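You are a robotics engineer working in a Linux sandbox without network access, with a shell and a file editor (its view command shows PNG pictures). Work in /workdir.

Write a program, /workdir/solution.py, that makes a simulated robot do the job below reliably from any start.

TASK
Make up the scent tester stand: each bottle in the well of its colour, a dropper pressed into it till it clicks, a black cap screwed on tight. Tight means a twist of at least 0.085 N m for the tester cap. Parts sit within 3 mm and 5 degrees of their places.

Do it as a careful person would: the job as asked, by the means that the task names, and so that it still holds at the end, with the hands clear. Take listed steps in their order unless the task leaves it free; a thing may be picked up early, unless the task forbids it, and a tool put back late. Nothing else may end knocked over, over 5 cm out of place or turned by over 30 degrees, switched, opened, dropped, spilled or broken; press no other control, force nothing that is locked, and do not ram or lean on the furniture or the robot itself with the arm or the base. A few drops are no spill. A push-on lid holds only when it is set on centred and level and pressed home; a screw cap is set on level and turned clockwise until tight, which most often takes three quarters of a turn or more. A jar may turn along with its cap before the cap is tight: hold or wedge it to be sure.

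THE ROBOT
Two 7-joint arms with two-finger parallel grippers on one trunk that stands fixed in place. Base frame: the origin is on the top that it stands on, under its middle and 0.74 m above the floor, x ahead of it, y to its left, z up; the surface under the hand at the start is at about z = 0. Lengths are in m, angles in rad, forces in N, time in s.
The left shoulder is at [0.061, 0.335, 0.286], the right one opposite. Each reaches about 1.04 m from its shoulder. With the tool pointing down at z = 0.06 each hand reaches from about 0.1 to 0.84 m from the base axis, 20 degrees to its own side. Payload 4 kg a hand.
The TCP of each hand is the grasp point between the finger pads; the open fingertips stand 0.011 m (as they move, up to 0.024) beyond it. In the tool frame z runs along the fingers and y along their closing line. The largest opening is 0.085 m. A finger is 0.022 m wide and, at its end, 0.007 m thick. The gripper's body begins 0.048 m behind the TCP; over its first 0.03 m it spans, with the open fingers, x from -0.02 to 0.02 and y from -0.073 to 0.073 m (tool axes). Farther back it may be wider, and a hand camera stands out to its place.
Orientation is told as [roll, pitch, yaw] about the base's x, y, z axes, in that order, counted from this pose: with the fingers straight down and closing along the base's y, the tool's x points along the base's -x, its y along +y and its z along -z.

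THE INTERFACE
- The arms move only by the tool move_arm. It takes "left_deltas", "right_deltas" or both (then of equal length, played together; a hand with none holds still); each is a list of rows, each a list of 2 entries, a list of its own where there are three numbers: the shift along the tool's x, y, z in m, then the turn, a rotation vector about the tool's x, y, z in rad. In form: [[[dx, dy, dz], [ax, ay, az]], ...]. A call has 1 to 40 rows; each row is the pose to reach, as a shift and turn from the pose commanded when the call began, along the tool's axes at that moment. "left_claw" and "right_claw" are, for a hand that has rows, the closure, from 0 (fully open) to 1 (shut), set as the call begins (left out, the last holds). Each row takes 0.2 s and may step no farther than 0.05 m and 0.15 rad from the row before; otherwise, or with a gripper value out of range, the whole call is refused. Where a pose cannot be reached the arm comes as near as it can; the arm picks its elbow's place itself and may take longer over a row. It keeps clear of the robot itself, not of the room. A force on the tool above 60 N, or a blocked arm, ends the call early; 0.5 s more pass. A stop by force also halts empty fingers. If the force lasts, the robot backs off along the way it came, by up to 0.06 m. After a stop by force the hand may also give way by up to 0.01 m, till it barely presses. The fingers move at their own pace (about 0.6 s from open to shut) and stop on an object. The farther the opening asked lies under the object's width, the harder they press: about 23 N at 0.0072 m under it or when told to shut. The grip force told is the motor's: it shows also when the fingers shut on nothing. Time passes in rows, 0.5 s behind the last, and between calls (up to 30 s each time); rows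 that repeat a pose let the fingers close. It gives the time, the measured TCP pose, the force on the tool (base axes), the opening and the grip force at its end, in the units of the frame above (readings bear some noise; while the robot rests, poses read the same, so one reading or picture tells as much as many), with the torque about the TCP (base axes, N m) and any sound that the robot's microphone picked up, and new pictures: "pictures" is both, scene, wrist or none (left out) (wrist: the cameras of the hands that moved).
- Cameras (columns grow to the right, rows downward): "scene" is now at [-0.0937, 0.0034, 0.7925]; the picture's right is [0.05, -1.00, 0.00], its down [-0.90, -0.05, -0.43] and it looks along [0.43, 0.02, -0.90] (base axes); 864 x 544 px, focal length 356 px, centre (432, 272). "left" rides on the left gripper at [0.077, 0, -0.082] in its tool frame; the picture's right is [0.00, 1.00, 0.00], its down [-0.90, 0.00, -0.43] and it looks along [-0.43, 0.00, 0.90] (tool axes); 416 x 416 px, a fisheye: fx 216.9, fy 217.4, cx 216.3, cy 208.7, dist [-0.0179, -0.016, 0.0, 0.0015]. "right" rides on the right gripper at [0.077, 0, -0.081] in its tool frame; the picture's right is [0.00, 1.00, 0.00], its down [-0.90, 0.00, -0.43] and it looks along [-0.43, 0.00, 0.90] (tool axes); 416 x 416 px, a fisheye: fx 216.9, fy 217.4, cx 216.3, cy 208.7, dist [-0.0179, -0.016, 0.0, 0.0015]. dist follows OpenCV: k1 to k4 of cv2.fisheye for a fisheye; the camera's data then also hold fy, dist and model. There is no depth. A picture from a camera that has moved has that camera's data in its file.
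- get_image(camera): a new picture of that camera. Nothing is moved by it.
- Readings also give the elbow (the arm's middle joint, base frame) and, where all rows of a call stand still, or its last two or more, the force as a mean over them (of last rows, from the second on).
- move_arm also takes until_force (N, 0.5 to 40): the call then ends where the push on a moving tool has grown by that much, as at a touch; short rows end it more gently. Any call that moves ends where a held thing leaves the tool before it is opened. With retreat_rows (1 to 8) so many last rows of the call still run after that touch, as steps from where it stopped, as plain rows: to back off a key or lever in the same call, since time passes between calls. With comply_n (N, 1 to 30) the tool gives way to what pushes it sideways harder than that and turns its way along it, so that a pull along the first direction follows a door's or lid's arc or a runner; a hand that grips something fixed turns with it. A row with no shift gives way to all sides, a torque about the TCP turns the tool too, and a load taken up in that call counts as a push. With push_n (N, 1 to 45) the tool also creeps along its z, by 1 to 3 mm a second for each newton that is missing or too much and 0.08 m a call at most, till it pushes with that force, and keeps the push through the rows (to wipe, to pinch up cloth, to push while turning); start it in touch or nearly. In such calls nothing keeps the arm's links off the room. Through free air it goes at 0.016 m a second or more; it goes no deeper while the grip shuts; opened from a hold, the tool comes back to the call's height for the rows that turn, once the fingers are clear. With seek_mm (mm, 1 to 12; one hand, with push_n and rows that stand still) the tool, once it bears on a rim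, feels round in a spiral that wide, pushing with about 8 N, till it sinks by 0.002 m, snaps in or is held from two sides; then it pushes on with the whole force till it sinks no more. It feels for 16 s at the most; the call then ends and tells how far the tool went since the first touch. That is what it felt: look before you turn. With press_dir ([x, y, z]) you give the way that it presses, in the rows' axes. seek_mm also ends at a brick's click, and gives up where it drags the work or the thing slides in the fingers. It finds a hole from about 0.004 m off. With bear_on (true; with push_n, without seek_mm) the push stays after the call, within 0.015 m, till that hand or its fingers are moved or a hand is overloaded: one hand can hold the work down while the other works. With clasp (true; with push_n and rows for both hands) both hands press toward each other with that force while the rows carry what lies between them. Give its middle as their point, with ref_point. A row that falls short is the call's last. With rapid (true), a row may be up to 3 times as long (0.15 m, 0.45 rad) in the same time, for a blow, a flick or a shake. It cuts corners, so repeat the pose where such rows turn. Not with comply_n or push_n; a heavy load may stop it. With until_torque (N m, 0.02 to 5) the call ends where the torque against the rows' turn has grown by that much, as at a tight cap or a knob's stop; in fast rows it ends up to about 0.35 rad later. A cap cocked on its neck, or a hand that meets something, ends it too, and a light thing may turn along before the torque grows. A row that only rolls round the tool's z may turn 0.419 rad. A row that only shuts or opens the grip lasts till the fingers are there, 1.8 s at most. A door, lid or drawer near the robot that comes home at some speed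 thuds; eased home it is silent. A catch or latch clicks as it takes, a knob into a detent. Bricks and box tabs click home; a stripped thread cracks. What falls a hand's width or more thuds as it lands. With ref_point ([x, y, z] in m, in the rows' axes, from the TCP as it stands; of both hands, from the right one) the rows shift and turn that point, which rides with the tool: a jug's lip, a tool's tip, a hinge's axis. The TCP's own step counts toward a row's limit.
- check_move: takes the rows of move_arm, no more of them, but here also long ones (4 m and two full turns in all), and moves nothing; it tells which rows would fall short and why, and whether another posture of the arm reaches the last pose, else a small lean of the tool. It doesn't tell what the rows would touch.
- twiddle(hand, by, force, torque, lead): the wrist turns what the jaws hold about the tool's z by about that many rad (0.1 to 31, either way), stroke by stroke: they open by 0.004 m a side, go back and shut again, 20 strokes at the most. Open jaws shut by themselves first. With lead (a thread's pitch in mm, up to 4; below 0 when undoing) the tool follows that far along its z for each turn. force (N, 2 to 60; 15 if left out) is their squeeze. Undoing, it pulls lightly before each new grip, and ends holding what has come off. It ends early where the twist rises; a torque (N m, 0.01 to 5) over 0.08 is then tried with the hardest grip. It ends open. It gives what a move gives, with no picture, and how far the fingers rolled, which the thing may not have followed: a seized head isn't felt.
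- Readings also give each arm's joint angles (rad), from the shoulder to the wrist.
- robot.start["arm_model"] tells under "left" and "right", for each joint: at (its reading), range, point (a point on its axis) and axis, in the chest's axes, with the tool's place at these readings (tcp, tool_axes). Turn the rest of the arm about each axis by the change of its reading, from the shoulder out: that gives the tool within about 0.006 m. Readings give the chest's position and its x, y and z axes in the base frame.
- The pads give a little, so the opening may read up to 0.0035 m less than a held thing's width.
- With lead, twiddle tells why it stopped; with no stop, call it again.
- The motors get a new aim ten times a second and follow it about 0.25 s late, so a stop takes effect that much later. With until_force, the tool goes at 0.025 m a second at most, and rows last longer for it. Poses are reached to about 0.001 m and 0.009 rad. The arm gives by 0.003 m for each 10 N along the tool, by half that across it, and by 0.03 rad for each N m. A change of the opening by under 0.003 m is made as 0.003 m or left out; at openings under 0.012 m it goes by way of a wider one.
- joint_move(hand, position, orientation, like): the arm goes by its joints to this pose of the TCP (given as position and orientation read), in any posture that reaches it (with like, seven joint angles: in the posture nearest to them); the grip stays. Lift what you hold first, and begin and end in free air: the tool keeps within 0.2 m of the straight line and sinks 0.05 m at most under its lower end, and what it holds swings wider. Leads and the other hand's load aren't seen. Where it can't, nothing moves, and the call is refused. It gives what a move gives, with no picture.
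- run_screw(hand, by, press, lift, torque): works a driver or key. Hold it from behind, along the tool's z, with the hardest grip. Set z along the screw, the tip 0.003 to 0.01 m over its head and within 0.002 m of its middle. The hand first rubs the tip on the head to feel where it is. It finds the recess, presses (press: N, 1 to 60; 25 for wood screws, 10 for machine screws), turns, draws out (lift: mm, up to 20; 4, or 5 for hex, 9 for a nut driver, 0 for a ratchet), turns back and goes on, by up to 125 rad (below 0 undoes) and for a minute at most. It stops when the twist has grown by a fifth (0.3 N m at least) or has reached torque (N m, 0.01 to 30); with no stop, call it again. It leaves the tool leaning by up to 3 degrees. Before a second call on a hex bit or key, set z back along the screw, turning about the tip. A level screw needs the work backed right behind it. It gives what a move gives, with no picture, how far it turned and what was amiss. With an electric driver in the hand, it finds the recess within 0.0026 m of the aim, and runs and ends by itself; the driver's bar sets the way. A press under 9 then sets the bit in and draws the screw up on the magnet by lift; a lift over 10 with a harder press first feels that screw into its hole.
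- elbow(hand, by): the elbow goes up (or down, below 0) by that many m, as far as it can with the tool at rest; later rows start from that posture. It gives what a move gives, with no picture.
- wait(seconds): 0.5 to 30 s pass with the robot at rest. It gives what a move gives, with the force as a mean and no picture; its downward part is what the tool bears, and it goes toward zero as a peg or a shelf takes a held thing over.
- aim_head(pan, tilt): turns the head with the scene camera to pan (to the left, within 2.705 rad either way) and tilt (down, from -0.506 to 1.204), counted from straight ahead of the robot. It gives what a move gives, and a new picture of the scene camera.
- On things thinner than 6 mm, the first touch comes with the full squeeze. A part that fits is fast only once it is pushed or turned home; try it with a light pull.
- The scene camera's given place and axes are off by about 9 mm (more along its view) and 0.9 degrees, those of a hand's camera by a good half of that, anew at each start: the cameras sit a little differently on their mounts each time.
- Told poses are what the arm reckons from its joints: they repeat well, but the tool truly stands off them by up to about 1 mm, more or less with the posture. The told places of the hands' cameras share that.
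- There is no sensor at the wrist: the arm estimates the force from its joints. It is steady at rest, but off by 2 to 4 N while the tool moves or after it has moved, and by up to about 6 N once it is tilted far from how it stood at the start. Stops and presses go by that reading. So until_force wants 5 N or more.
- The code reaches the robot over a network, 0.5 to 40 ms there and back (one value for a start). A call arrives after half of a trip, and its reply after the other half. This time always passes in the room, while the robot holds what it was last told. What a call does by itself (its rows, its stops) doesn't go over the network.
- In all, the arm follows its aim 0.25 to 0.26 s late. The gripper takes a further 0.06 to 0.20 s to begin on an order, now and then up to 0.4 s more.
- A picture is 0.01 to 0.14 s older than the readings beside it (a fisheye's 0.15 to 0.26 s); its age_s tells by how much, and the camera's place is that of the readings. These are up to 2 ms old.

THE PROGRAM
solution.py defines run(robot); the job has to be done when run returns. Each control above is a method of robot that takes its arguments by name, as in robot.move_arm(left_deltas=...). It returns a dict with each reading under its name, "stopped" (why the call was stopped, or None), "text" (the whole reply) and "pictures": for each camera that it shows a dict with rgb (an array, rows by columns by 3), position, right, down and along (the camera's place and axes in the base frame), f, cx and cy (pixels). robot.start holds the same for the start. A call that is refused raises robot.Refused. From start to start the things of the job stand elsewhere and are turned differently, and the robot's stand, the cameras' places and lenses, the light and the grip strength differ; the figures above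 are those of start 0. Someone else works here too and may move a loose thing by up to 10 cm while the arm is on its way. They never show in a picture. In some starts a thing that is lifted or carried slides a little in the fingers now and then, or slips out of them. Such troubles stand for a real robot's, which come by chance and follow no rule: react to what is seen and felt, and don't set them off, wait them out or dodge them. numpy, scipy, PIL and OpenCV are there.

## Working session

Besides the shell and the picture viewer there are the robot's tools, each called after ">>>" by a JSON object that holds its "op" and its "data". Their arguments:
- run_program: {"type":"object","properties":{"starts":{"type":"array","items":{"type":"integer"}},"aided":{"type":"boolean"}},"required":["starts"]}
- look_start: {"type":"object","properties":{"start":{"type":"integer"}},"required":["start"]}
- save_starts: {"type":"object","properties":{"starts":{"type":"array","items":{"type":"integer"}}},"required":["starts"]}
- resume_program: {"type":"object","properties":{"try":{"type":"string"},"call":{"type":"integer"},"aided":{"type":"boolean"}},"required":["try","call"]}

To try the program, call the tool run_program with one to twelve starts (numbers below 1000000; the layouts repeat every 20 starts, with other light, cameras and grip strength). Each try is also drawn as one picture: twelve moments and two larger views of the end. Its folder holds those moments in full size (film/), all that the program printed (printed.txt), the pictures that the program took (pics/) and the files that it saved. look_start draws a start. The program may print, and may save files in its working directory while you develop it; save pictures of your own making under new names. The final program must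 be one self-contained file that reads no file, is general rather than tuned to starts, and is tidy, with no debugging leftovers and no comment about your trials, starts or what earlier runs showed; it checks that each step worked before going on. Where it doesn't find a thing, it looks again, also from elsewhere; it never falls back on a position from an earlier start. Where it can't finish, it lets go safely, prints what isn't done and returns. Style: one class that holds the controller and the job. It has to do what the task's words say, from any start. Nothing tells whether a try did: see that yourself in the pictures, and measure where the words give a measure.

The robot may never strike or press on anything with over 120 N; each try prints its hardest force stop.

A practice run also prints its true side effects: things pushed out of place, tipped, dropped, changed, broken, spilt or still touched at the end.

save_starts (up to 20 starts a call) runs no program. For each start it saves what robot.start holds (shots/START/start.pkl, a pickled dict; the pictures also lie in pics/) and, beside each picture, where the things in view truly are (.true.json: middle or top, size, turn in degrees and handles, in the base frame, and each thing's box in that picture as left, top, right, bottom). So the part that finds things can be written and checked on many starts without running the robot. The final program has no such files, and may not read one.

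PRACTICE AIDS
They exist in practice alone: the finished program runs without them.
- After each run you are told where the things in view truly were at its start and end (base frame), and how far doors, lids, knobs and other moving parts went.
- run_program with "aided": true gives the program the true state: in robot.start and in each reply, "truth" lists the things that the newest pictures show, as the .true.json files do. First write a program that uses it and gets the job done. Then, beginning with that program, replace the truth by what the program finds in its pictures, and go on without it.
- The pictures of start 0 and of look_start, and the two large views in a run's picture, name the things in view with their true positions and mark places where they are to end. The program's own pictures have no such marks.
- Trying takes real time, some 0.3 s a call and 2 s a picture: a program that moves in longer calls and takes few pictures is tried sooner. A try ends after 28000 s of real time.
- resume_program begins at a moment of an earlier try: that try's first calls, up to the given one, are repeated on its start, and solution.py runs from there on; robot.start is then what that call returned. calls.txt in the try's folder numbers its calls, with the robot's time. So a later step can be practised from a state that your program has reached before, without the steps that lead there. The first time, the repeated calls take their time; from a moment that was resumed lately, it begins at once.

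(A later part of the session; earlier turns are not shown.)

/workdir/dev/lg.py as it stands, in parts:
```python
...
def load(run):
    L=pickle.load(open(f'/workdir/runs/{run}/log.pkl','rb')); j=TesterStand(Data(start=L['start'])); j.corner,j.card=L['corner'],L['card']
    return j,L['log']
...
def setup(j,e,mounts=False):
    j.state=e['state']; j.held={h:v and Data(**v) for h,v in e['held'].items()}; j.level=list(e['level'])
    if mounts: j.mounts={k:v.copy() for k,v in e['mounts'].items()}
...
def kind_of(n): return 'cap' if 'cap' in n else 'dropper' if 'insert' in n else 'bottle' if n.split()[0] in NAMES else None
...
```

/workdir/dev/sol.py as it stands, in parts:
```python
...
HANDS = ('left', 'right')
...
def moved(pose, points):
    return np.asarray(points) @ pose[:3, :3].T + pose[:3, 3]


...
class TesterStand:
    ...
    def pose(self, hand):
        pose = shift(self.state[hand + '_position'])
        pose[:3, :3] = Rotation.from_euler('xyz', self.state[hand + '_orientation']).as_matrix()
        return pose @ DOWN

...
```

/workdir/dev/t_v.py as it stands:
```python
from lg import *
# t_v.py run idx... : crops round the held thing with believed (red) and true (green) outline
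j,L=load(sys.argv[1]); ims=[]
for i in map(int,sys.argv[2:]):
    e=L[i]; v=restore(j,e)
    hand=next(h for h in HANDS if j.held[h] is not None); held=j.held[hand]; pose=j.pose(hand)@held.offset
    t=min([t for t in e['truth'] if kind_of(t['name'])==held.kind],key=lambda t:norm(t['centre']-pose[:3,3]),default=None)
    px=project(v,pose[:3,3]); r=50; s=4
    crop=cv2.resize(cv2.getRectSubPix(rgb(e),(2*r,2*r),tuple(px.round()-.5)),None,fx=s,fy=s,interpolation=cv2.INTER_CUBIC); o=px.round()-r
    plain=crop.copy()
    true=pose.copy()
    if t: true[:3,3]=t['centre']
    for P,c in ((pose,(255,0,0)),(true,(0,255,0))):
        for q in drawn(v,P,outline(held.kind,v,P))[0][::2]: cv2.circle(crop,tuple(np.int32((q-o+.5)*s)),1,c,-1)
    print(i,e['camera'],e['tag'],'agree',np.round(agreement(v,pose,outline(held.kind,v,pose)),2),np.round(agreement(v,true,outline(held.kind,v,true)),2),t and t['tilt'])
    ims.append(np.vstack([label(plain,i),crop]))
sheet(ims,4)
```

View /workdir/pics/m.png

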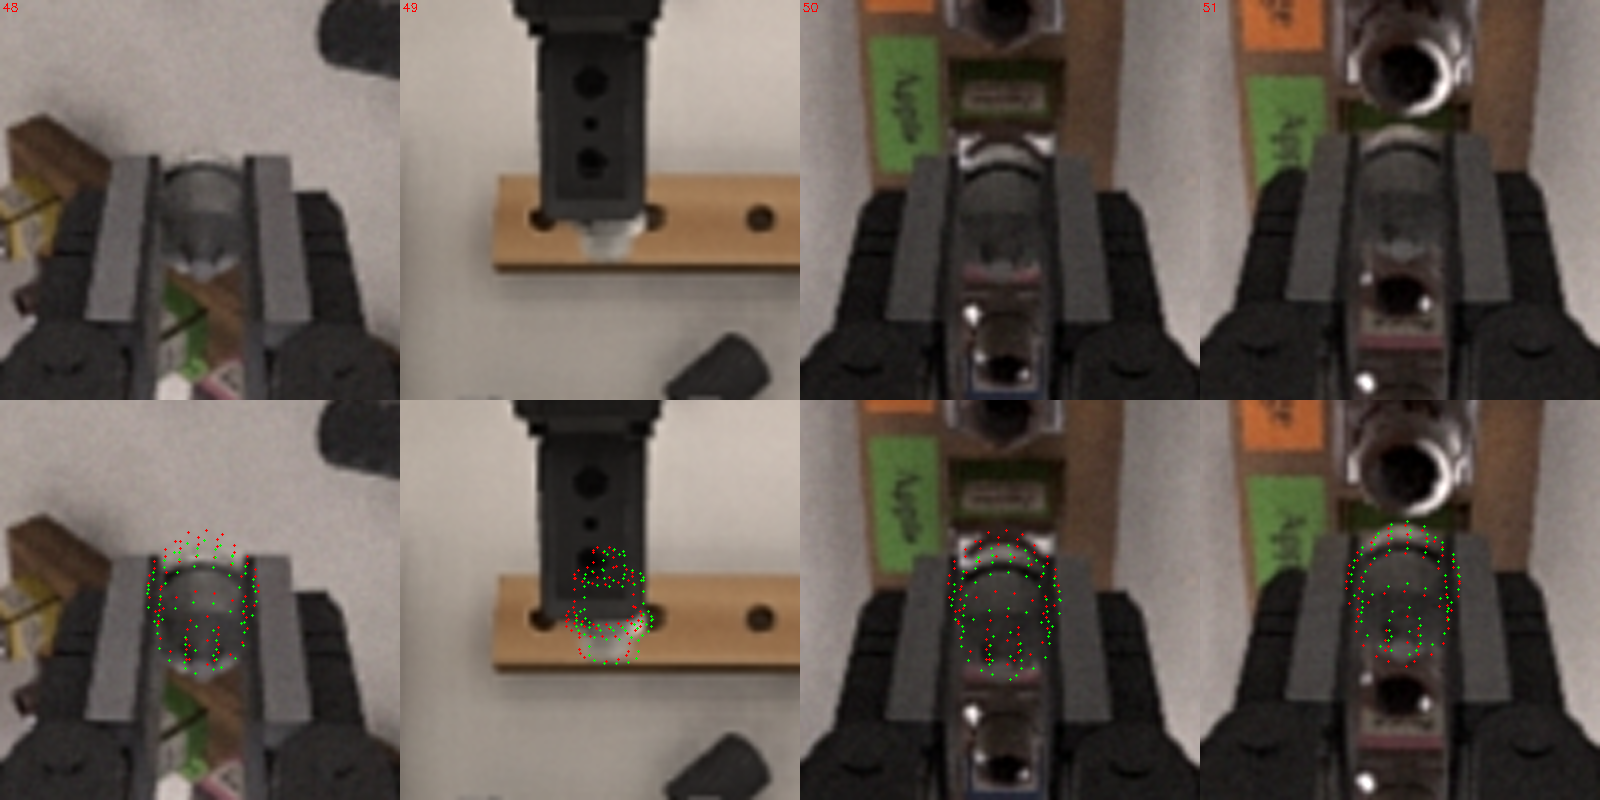

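```bash
cd /workdir; grep -c "heard" runs/015_start107/trace.txt; awk '$1>390 && $1<450' runs/015_start107/trace.txt | grep -i "snap\|heard" | cut -c1-250; grep "SETBACK\|SEATED\|DROP\|AIM\|SPOIL\|FORCED\|PICK\|HELD" runs/015_start108/trace.txt | awk '$1>330 && $1<1460' | cut -c1-135
```

```text
5
  393.9    glide<sink<lower r dt 1.1 [0.1802, 0.2066, 0.1162] w 0.0124 F [0.1, -1.6, 0.2] q [1.34, 0.74, -0.02, 1.4, 0.02, 1.0, 0.16]  {'until_force': 7.0} ['heard: snap', 'stopped in row 1 (right hand): the force on the tool changed by as much as wa
  338.1 PICK dropper dropper insert well None err [0.3, -1.9, 1.3] clues [14.85, 21.34, -5.14] yaw 55 2.0
  343.6 HELD right dropper 1 change [-0.1, 0.0, -0.3] err [0.5, 1.1, 0.3] tilt 102.2 102
  359.8 HELD right dropper 2 change [0.1, 0.0, -0.4] err [-2.3, 3.2, -0.2] tilt 45.1 45
  367.3 HELD left dropper 2 change [-1.1, 0.0, 7.0] err [4.7, -0.7, -5.4] tilt 45.2 45
  376.8 HELD left dropper 1 change [-0.0, 0.0, 0.1] err [4.2, -0.8, -5.4] tilt 0.1 1
  378.9 HELD left dropper 1 change [-0.0, 0.0, 0.0] err [4.2, -0.3, -5.5] tilt 0.1 1
  379.8 AIM dropper dropper insert well 0 miss [2.9, -1.4] tilt 1
  386.8 SETBACK RuntimeError('the dropper slipped out of the left hand') ['advance', 'insert', 'insert', 'click_in', 'click_in', 'set_o
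  402.6 PICK dropper dropper insert well None err [0.7, 0.7, -0.5] clues [-23.19, 12.45, -5.75] yaw 152 -156.0
  408.4 HELD right dropper 1 change [-0.1, -0.0, -0.2] err [-0.3, 0.4, -0.6] tilt 102.4 101
  409.5 DROP dropper [511.7, -260.8, 135.1]
  411.3 SETBACK RuntimeError('the dropper slipped out of the right hand') ['advance', 'pick', 'set_opening', 'command', 'command']
  432.8 PICK dropper dropper insert well None err [-0.6, -1.7, 0.8] clues [11.47, 2.36, -2.56] yaw 12 -137.0
  438.3 HELD right dropper 1 change [-0.1, 0.0, -0.6] err [0.7, 1.6, -0.3] tilt 102.2 102
  457.1 HELD right dropper 2 change [0.3, 0.0, -0.9] err [-1.5, 2.3, -0.4] tilt 45.1 45
  465.0 HELD left dropper 2 change [-2.2, 0.0, 7.2] err [4.4, -0.2, -5.4] tilt 45.3 44
  474.3 HELD left dropper 1 change [-0.0, -0.0, -0.2] err [4.0, 0.1, -5.1] tilt 0.2 1
  476.5 HELD left dropper 1 change [0.0, -0.0, 0.2] err [4.5, -0.1, -5.4] tilt 0.3 1
  477.4 AIM dropper dropper insert well 3 miss [2.9, -4.8] tilt 1
  479.6 FORCED REGRIP
  481.6 SETBACK RuntimeError('the dropper slipped out of the left hand') ['advance', 'insert', 'insert', 'click_in', 'set_opening', 'co
  499.0 PICK dropper dropper insert well None err [0.5, -0.3, 0.5] clues [-31.56, 7.21, -7.08] yaw 167 -140.0
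  504.5 HELD left dropper 1 change [-0.2, 0.0, -0.7] err [-0.1, 0.7, -0.4] tilt 102.5 101
  517.7 HELD left dropper 2 change [0.3, 0.0, -0.7] err [-0.2, 0.2, 0.8] tilt 45.2 44
  525.0 HELD right dropper 2 change [-0.7, 0.0, -0.7] err [0.5, 1.4, 1.3] tilt 45.1 44
  534.2 HELD right dropper 1 change [-0.0, 0.0, -0.7] err [-1.0, 0.9, 2.5] tilt 0.2 1
  536.3 HELD right dropper 1 change [-0.0, -0.0, -0.3] err [-1.0, 0.9, 2.7] tilt 0.2 1
  537.2 SPOIL dropper [1.6, 1.9, 0.0]
  537.9 AIM dropper dropper insert well 2 miss [0.3, -0.2] tilt 1
  547.5 SEATED dropper 2
  565.1 PICK dropper dropper insert well None err [-0.4, 0.6, -0.0] clues [5.09, -41.26, -9.09] yaw -83 -168.0
  570.6 HELD left dropper 1 change [0.0, 0.0, -0.2] err [1.5, 0.0, -1.0] tilt 102.2 98
  571.7 DROP dropper [403.8, 137.4, 127.0]
  573.5 SETBACK RuntimeError('the dropper slipped out of the left hand') ['advance', 'pick', 'set_opening', 'command', 'command']
  597.5 PICK dropper dropper insert well None err [-0.7, 1.8, 1.5] clues [21.54, -30.83, -8.22] yaw -55 -9.0
  603.0 HELD right dropper 1 change [-0.1, 0.0, -0.5] err [0.7, -1.7, -0.5] tilt 102.4 102
  624.9 HELD right dropper 2 change [-0.2, -0.0, -0.2] err [-1.3, 3.1, -1.3] tilt 45.1 45
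  632.7 HELD left dropper 2 change [-1.0, 0.0, 7.0] err [5.0, -0.5, -5.4] tilt 45.0 45
  642.0 HELD left dropper 1 change [0.0, 0.0, -0.1] err [4.2, 0.2, -4.8] tilt 0.1 0
  644.1 HELD left dropper 1 change [0.0, -0.0, 0.0] err [4.7, -0.7, -4.9] tilt 0.1 0
  644.9 AIM dropper dropper insert well 1 miss [1.9, -4.0] tilt 0
  652.0 SETBACK RuntimeError('the dropper slipped out of the left hand') ['advance', 'insert', 'insert', 'click_in', 'click_in', 'set_o
  683.3 PICK dropper dropper insert well None err [-0.6, -1.7, 0.8] clues [9.51, 33.98, -7.73] yaw 74 170.0
  688.7 HELD right dropper 1 change [0.0, 0.0, 0.0] err [1.6, 1.4, -0.7] tilt 102.1 101
  702.2 HELD right dropper 2 change [0.0, 0.0, -0.0] err [0.4, 2.3, -2.4] tilt 44.8 44
  709.7 HELD left dropper 2 change [0.9, -0.0, 0.1] err [1.6, 0.5, 0.6] tilt 44.5 45
  719.0 HELD left dropper 1 change [-0.0, -0.0, 0.7] err [1.1, -0.3, 0.1] tilt 0.1 1
  721.1 HELD left dropper 1 change [0.0, 0.0, 0.4] err [0.9, 0.2, -0.2] tilt 0.1 1
  722.0 AIM dropper dropper insert well 0 miss [-0.5, -1.2] tilt 1
  728.0 SEATED dropper 0
  740.2 PICK dropper dropper insert well None err [-0.5, -0.1, 0.5] clues [-22.26, -18.44, -6.32] yaw -140 -139.0
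  745.8 HELD left dropper 1 change [-0.0, 0.0, -0.0] err [1.1, -0.9, 0.0] tilt 102.2 101
  758.8 HELD left dropper 2 change [0.8, 0.0, -1.0] err [-0.0, -0.6, 0.2] tilt 51.5 50
  766.5 HELD right dropper 2 change [-0.3, 0.0, -0.3] err [1.1, 2.0, 0.0] tilt 51.5 52
  776.6 HELD right dropper 1 change [0.0, -0.0, -0.4] err [-0.4, 1.2, 1.3] tilt 0.3 2
  778.7 HELD right dropper 1 change [-0.0, -0.0, -0.1] err [-0.5, 1.0, 1.3] tilt 0.2 3
  779.6 AIM dropper dropper insert well 1 miss [-1.4, -0.3] tilt 3
  785.3 SEATED dropper 1
  812.0 PICK dropper dropper insert well None err [-0.2, -1.3, 0.0] clues [11.38, -0.13, 16.22] yaw -0 -134.0
  818.1 HELD right dropper 1 change [0.0, 0.0, 0.0] err [-1.2, -0.2, 0.0] tilt 0.2 180
  849.6 PICK dropper dropper insert well 3 err [-0.3, -1.8, -0.5] clues [-22.41, 21.61, -6.67] yaw 136 -147.0
  855.1 HELD right dropper 1 change [0.0, 0.0, 0.1] err [0.0, 1.2, -0.5] tilt 102.3 103
  868.6 HELD right dropper 2 change [0.7, 0.0, -1.0] err [-1.5, 2.4, -0.8] tilt 45.2 46
  876.1 HELD left dropper 2 change [-2.1, 0.0, 7.2] err [4.1, -0.5, -5.9] tilt 45.3 47
  885.5 HELD left dropper 1 change [-0.0, -0.0, -0.2] err [4.2, 0.1, -5.8] tilt 0.1 2
  887.6 HELD left dropper 1 change [0.0, 0.0, 0.0] err [4.5, 0.0, -5.9] tilt 0.1 2
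  888.5 AIM dropper dropper insert well 4 miss [2.0, -3.8] tilt 2
  895.3 SETBACK RuntimeError('the dropper slipped out of the left hand') ['advance', 'insert', 'insert', 'click_in', 'click_in', 'set_o
  926.0 PICK dropper dropper insert well None err [0.6, 0.1, 0.3] clues [21.98, -35.72, -8.37] yaw -58 -110.0
  931.6 HELD left dropper 1 change [-0.0, -0.0, -0.1] err [0.1, -0.5, 0.8] tilt 102.5 102
  948.8 HELD left dropper 2 change [0.1, -0.0, -0.4] err [-1.1, -0.0, 1.2] tilt 44.9 45
  956.8 HELD right dropper 2 change [-1.0, -0.0, -0.1] err [0.7, 1.7, 0.7] tilt 45.0 45
  962.5 HELD right dropper 1 change [-0.0, 0.0, -0.8] err [-0.7, 1.1, 3.0] tilt 0.3 1
  964.6 HELD right dropper 1 change [0.0, -0.0, 0.0] err [-1.5, 0.6, 2.9] tilt 0.3 1
  965.5 AIM dropper dropper insert well 3 miss [-0.3, -2.3] tilt 1
  991.7 SEATED dropper 3
 1012.2 SETBACK Refused('it found no way there; nothing moved') ['advance', 'close_in', 'next_plan', 'candidates', 'survey', 'look_over
 1094.6 SETBACK RuntimeError('no dropper was found') ['advance', 'close_in', 'next_plan', 'candidates']
 1162.4 SETBACK RuntimeError('no dropper was found') ['advance', 'close_in', 'next_plan', 'candidates']
 1231.1 SETBACK RuntimeError('no dropper was found') ['advance', 'close_in', 'next_plan', 'candidates']
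 1327.2 SETBACK RuntimeError('the left hand fell short: stopped in row 4 (left hand): the force on the tool passed its limit at 60 N (t
 1344.0 SETBACK RuntimeError('the left hand fell short: stopped in row 4 (left hand): the force on the tool passed its limit at 60 N (t
 1352.4 SETBACK RuntimeError('the left hand fell short: stopped in row 6 (left hand): the force on the tool passed its limit at 60 N (t
 1402.5 SETBACK RuntimeError('the left hand fell short: None') ['advance', 'close_in', 'go_on', 'reach']
 1437.8 SETBACK RuntimeError('the left arm was stopped on its way: stopped (left hand): the force on the tool passed its limit at 60 N 
 1440.9 SETBACK RuntimeError('the left arm was stopped on its way: stopped (left hand): the force on the tool passed its limit at 60 N 
 1452.7 PICK cap tester cap well None err [0.0, 0.4, -0.0] clues [-0.91, -20.69, -0.0] yaw -92 -2.0
 1458.2 HELD left cap 1 change [-0.0, -0.0, -0.6] err [-0.2, -0.5, 1.5] tilt 90.1 90
```

```bash
cd /workdir/dev; awk '$1>350 && $1<380' ../runs/015_start108/trace.txt | grep LOOK; python3 t_v.py 015_start108 $(awk '$1>350 && $1<368' ../runs/015_start108/trace.txt | grep LOOK | awk '{print $3}')
```

```text
  358.6 LOOK 46 right hand_over
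  359.8 LOOK 47 left hand_over
  366.1 LOOK 48 left hand_over
  367.3 LOOK 49 right hand_over
  376.8 LOOK 50 left line_up
  378.9 LOOK 51 left line_up
46 right hand_over agree [0.49 0.76] [0.02 0.78] 45
47 left hand_over agree [0.35 0.42] [0.36 0.28] 45
48 left hand_over agree [0.03 0.71] [0.28 0.8 ] 45
49 right hand_over agree [0.4  0.41] [0.04 0.53] 45
```

View /workdir/pics/m.png

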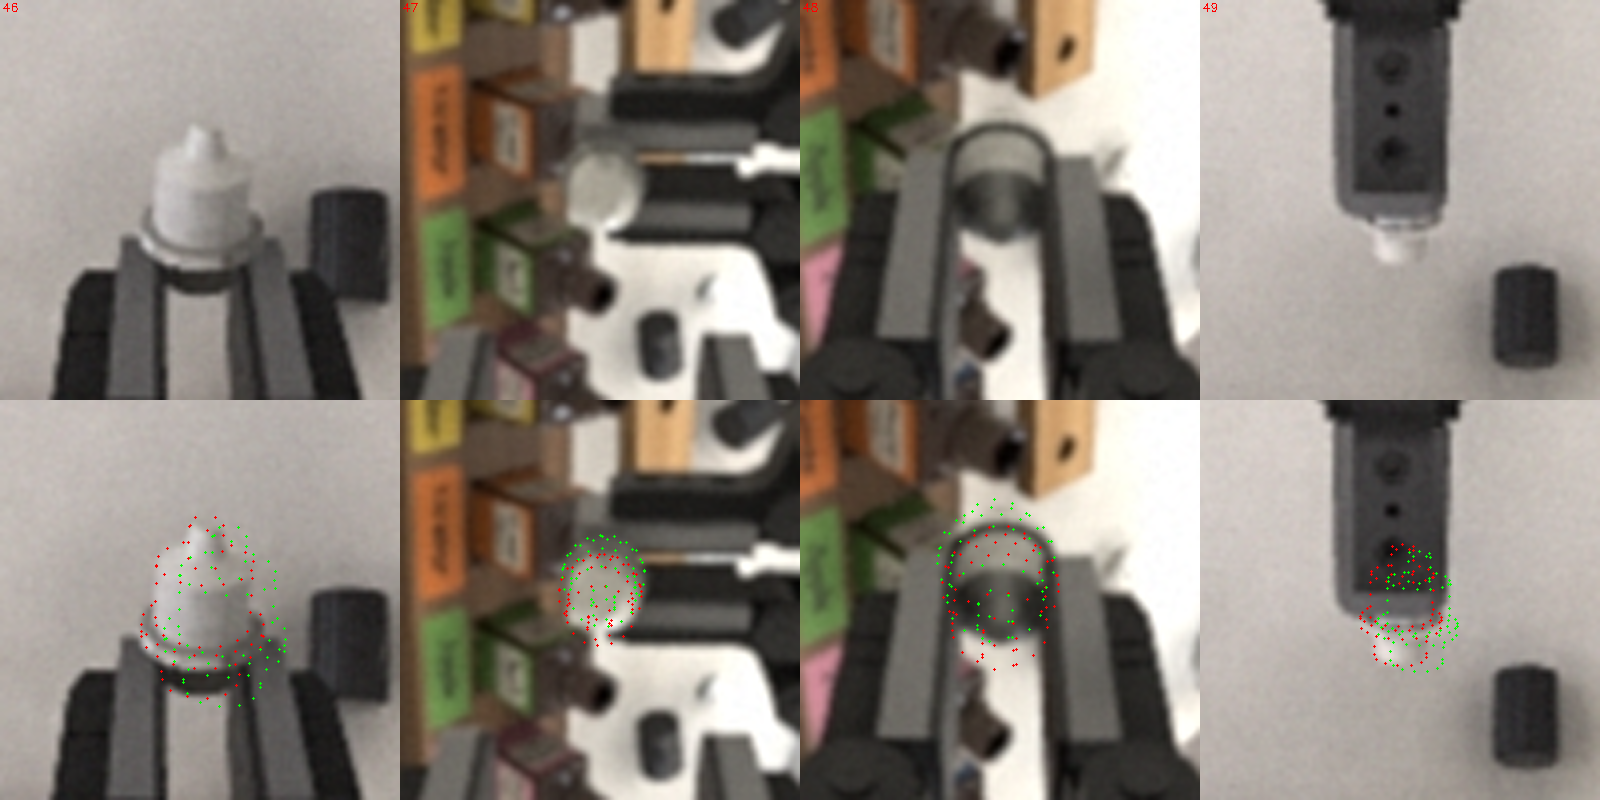

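```bash
cd /workdir/dev; cat > t_prep3.py <<'EOF'
# collects every grip's views: /tmp/grips.pkl
from lg import *
import glob
out=[]
for run in sorted(glob.glob('/workdir/runs/01[245]_start*')):
    run=run.split('/')[-1]
    j,L=load(run); seq=None
    for i,e in enumerate(L):
        hs=[h for h in HANDS if e['held'][h]]
        if e['tag']=='pick': seq=dict(run=run,kind=e['held'][hs[0]]['kind'],views=[],corner=j.corner,start=j.robot.start); out.append(seq)
        if not hs: seq=None
        if seq is not None and hs and e['tag'] in ('pick','hand_over','line_up'):
            setup(j,e,True); h=hs[0]; P=j.pose(h)@j.held[h].offset
            ts=[t for t in e['truth'] if kind_of(t['name'])==seq['kind'] and norm(t['centre']-P[:3,3])<.02]
            t=min(ts,key=lambda t:norm(t['centre']-P[:3,3]),default=None)
            seq['views'].append(dict(e,index=i,hand=h,true=t and np.array(t['centre']),tilt=t and t['tilt'],local=t and moved(inv(j.pose(h)),t['centre']),
                                     stand_true=next((u for u in e['truth'] if 'stand' in u['name']),None)))
pickle.dump(out,open('/tmp/grips.pkl','wb'))
print(len(out))
for s in out:
    V=[v for v in s['views'] if v['true'] is not None]
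    for a,b in zip(V,V[1:]):
        if a['hand']==b['hand'] and norm(a['local']-b['local'])>.003 and not (a['tag']==b['tag']=='line_up' and b['state']['t']-a['state']['t']>5):
            print(s['run'],s['kind'],a['tag'],a['index'],b['tag'],b['index'],((b['local']-a['local'])*1000).round(1),a['tilt'],b['tilt'])
EOF
python3 t_prep3.py
```

```text
474
012_start8 bottle pick 34 line_up 35 [-0.3 -0.2  3.8] 0 1
012_start9 dropper hand_over 113 line_up 114 [1.3 0.  2.7] 44 1
014_start0 bottle line_up 32 line_up 33 [-0.9 -0.3  3.8] 0 2
014_start1 bottle pick 16 line_up 17 [-0.1  0.5  3.8] 0 0
014_start16 bottle line_up 17 line_up 18 [ 0.  -0.5  3.1] 1 1
015_start102 bottle pick 21 line_up 22 [0.3 0.  3. ] 0 1
015_start106 dropper pick 67 hand_over 68 [ 2.7 -2.2  0.9] 101 49
015_start106 cap hand_over 127 line_up 128 [ 1.8  1.8 -1.9] 45 1
015_start108 dropper pick 81 hand_over 82 [-2.1  4.8 -1. ] 102 45
015_start108 cap hand_over 218 line_up 219 [-3.1 -0.7  0.8] 45 1
015_start108 cap hand_over 227 line_up 228 [-3.2  0.4  1.2] 45 1
015_start108 cap hand_over 251 line_up 252 [-3.9 -0.7  1.5] 45 1
```

```bash
cd /workdir; wc -l src/*.py; ls dev
```

```text
  217 src/a_head.py
  391 src/b_optics.py
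  264 src/c_motion.py
  335 src/d_vision.py
  191 src/e_plan.py
  286 src/f_job.py
 1684 total
__pycache__
aid.py
allmap.sh
base.py
base2.py
build.sh
cal.pkl
cal.py
cam.py
crops.py
e1.py
e2.py
e3.py
e4.py
e5.py
e6.py
e7.py
e8.py
fake.py
kin.py
lay.py
lg.py
log.py
mont.py
ov.py
sol.py
sol_aid.py
stress.py
t7.py
t_a.py
t_aim.py
t_bd.py
t_board.py
t_board2.py
t_cache.py
t_cal.py
t_card.py
t_clue.py
t_col.py
t_col2.py
t_crumb.py
t_crumb2.py
t_d1.py
t_d2.py
t_dims.py
t_edge.py
t_fing.py
t_fix.py
t_g.py
t_held.py
t_held2.py
t_hop.py
t_map.py
t_mask.py
t_moved.py
t_one.py
t_one2.py
t_photo.py
t_prep.py
t_prep2.py
t_prep3.py
t_rest.py
t_rest2.py
t_room.py
t_screw.py
t_seed.py
t_seed2.py
t_seed3.py
t_show.py
t_st.py
t_st2.py
t_st3.py
t_st4.py
t_true.py
t_true2.py
t_v.py
t_wall.py
tr.sh
```

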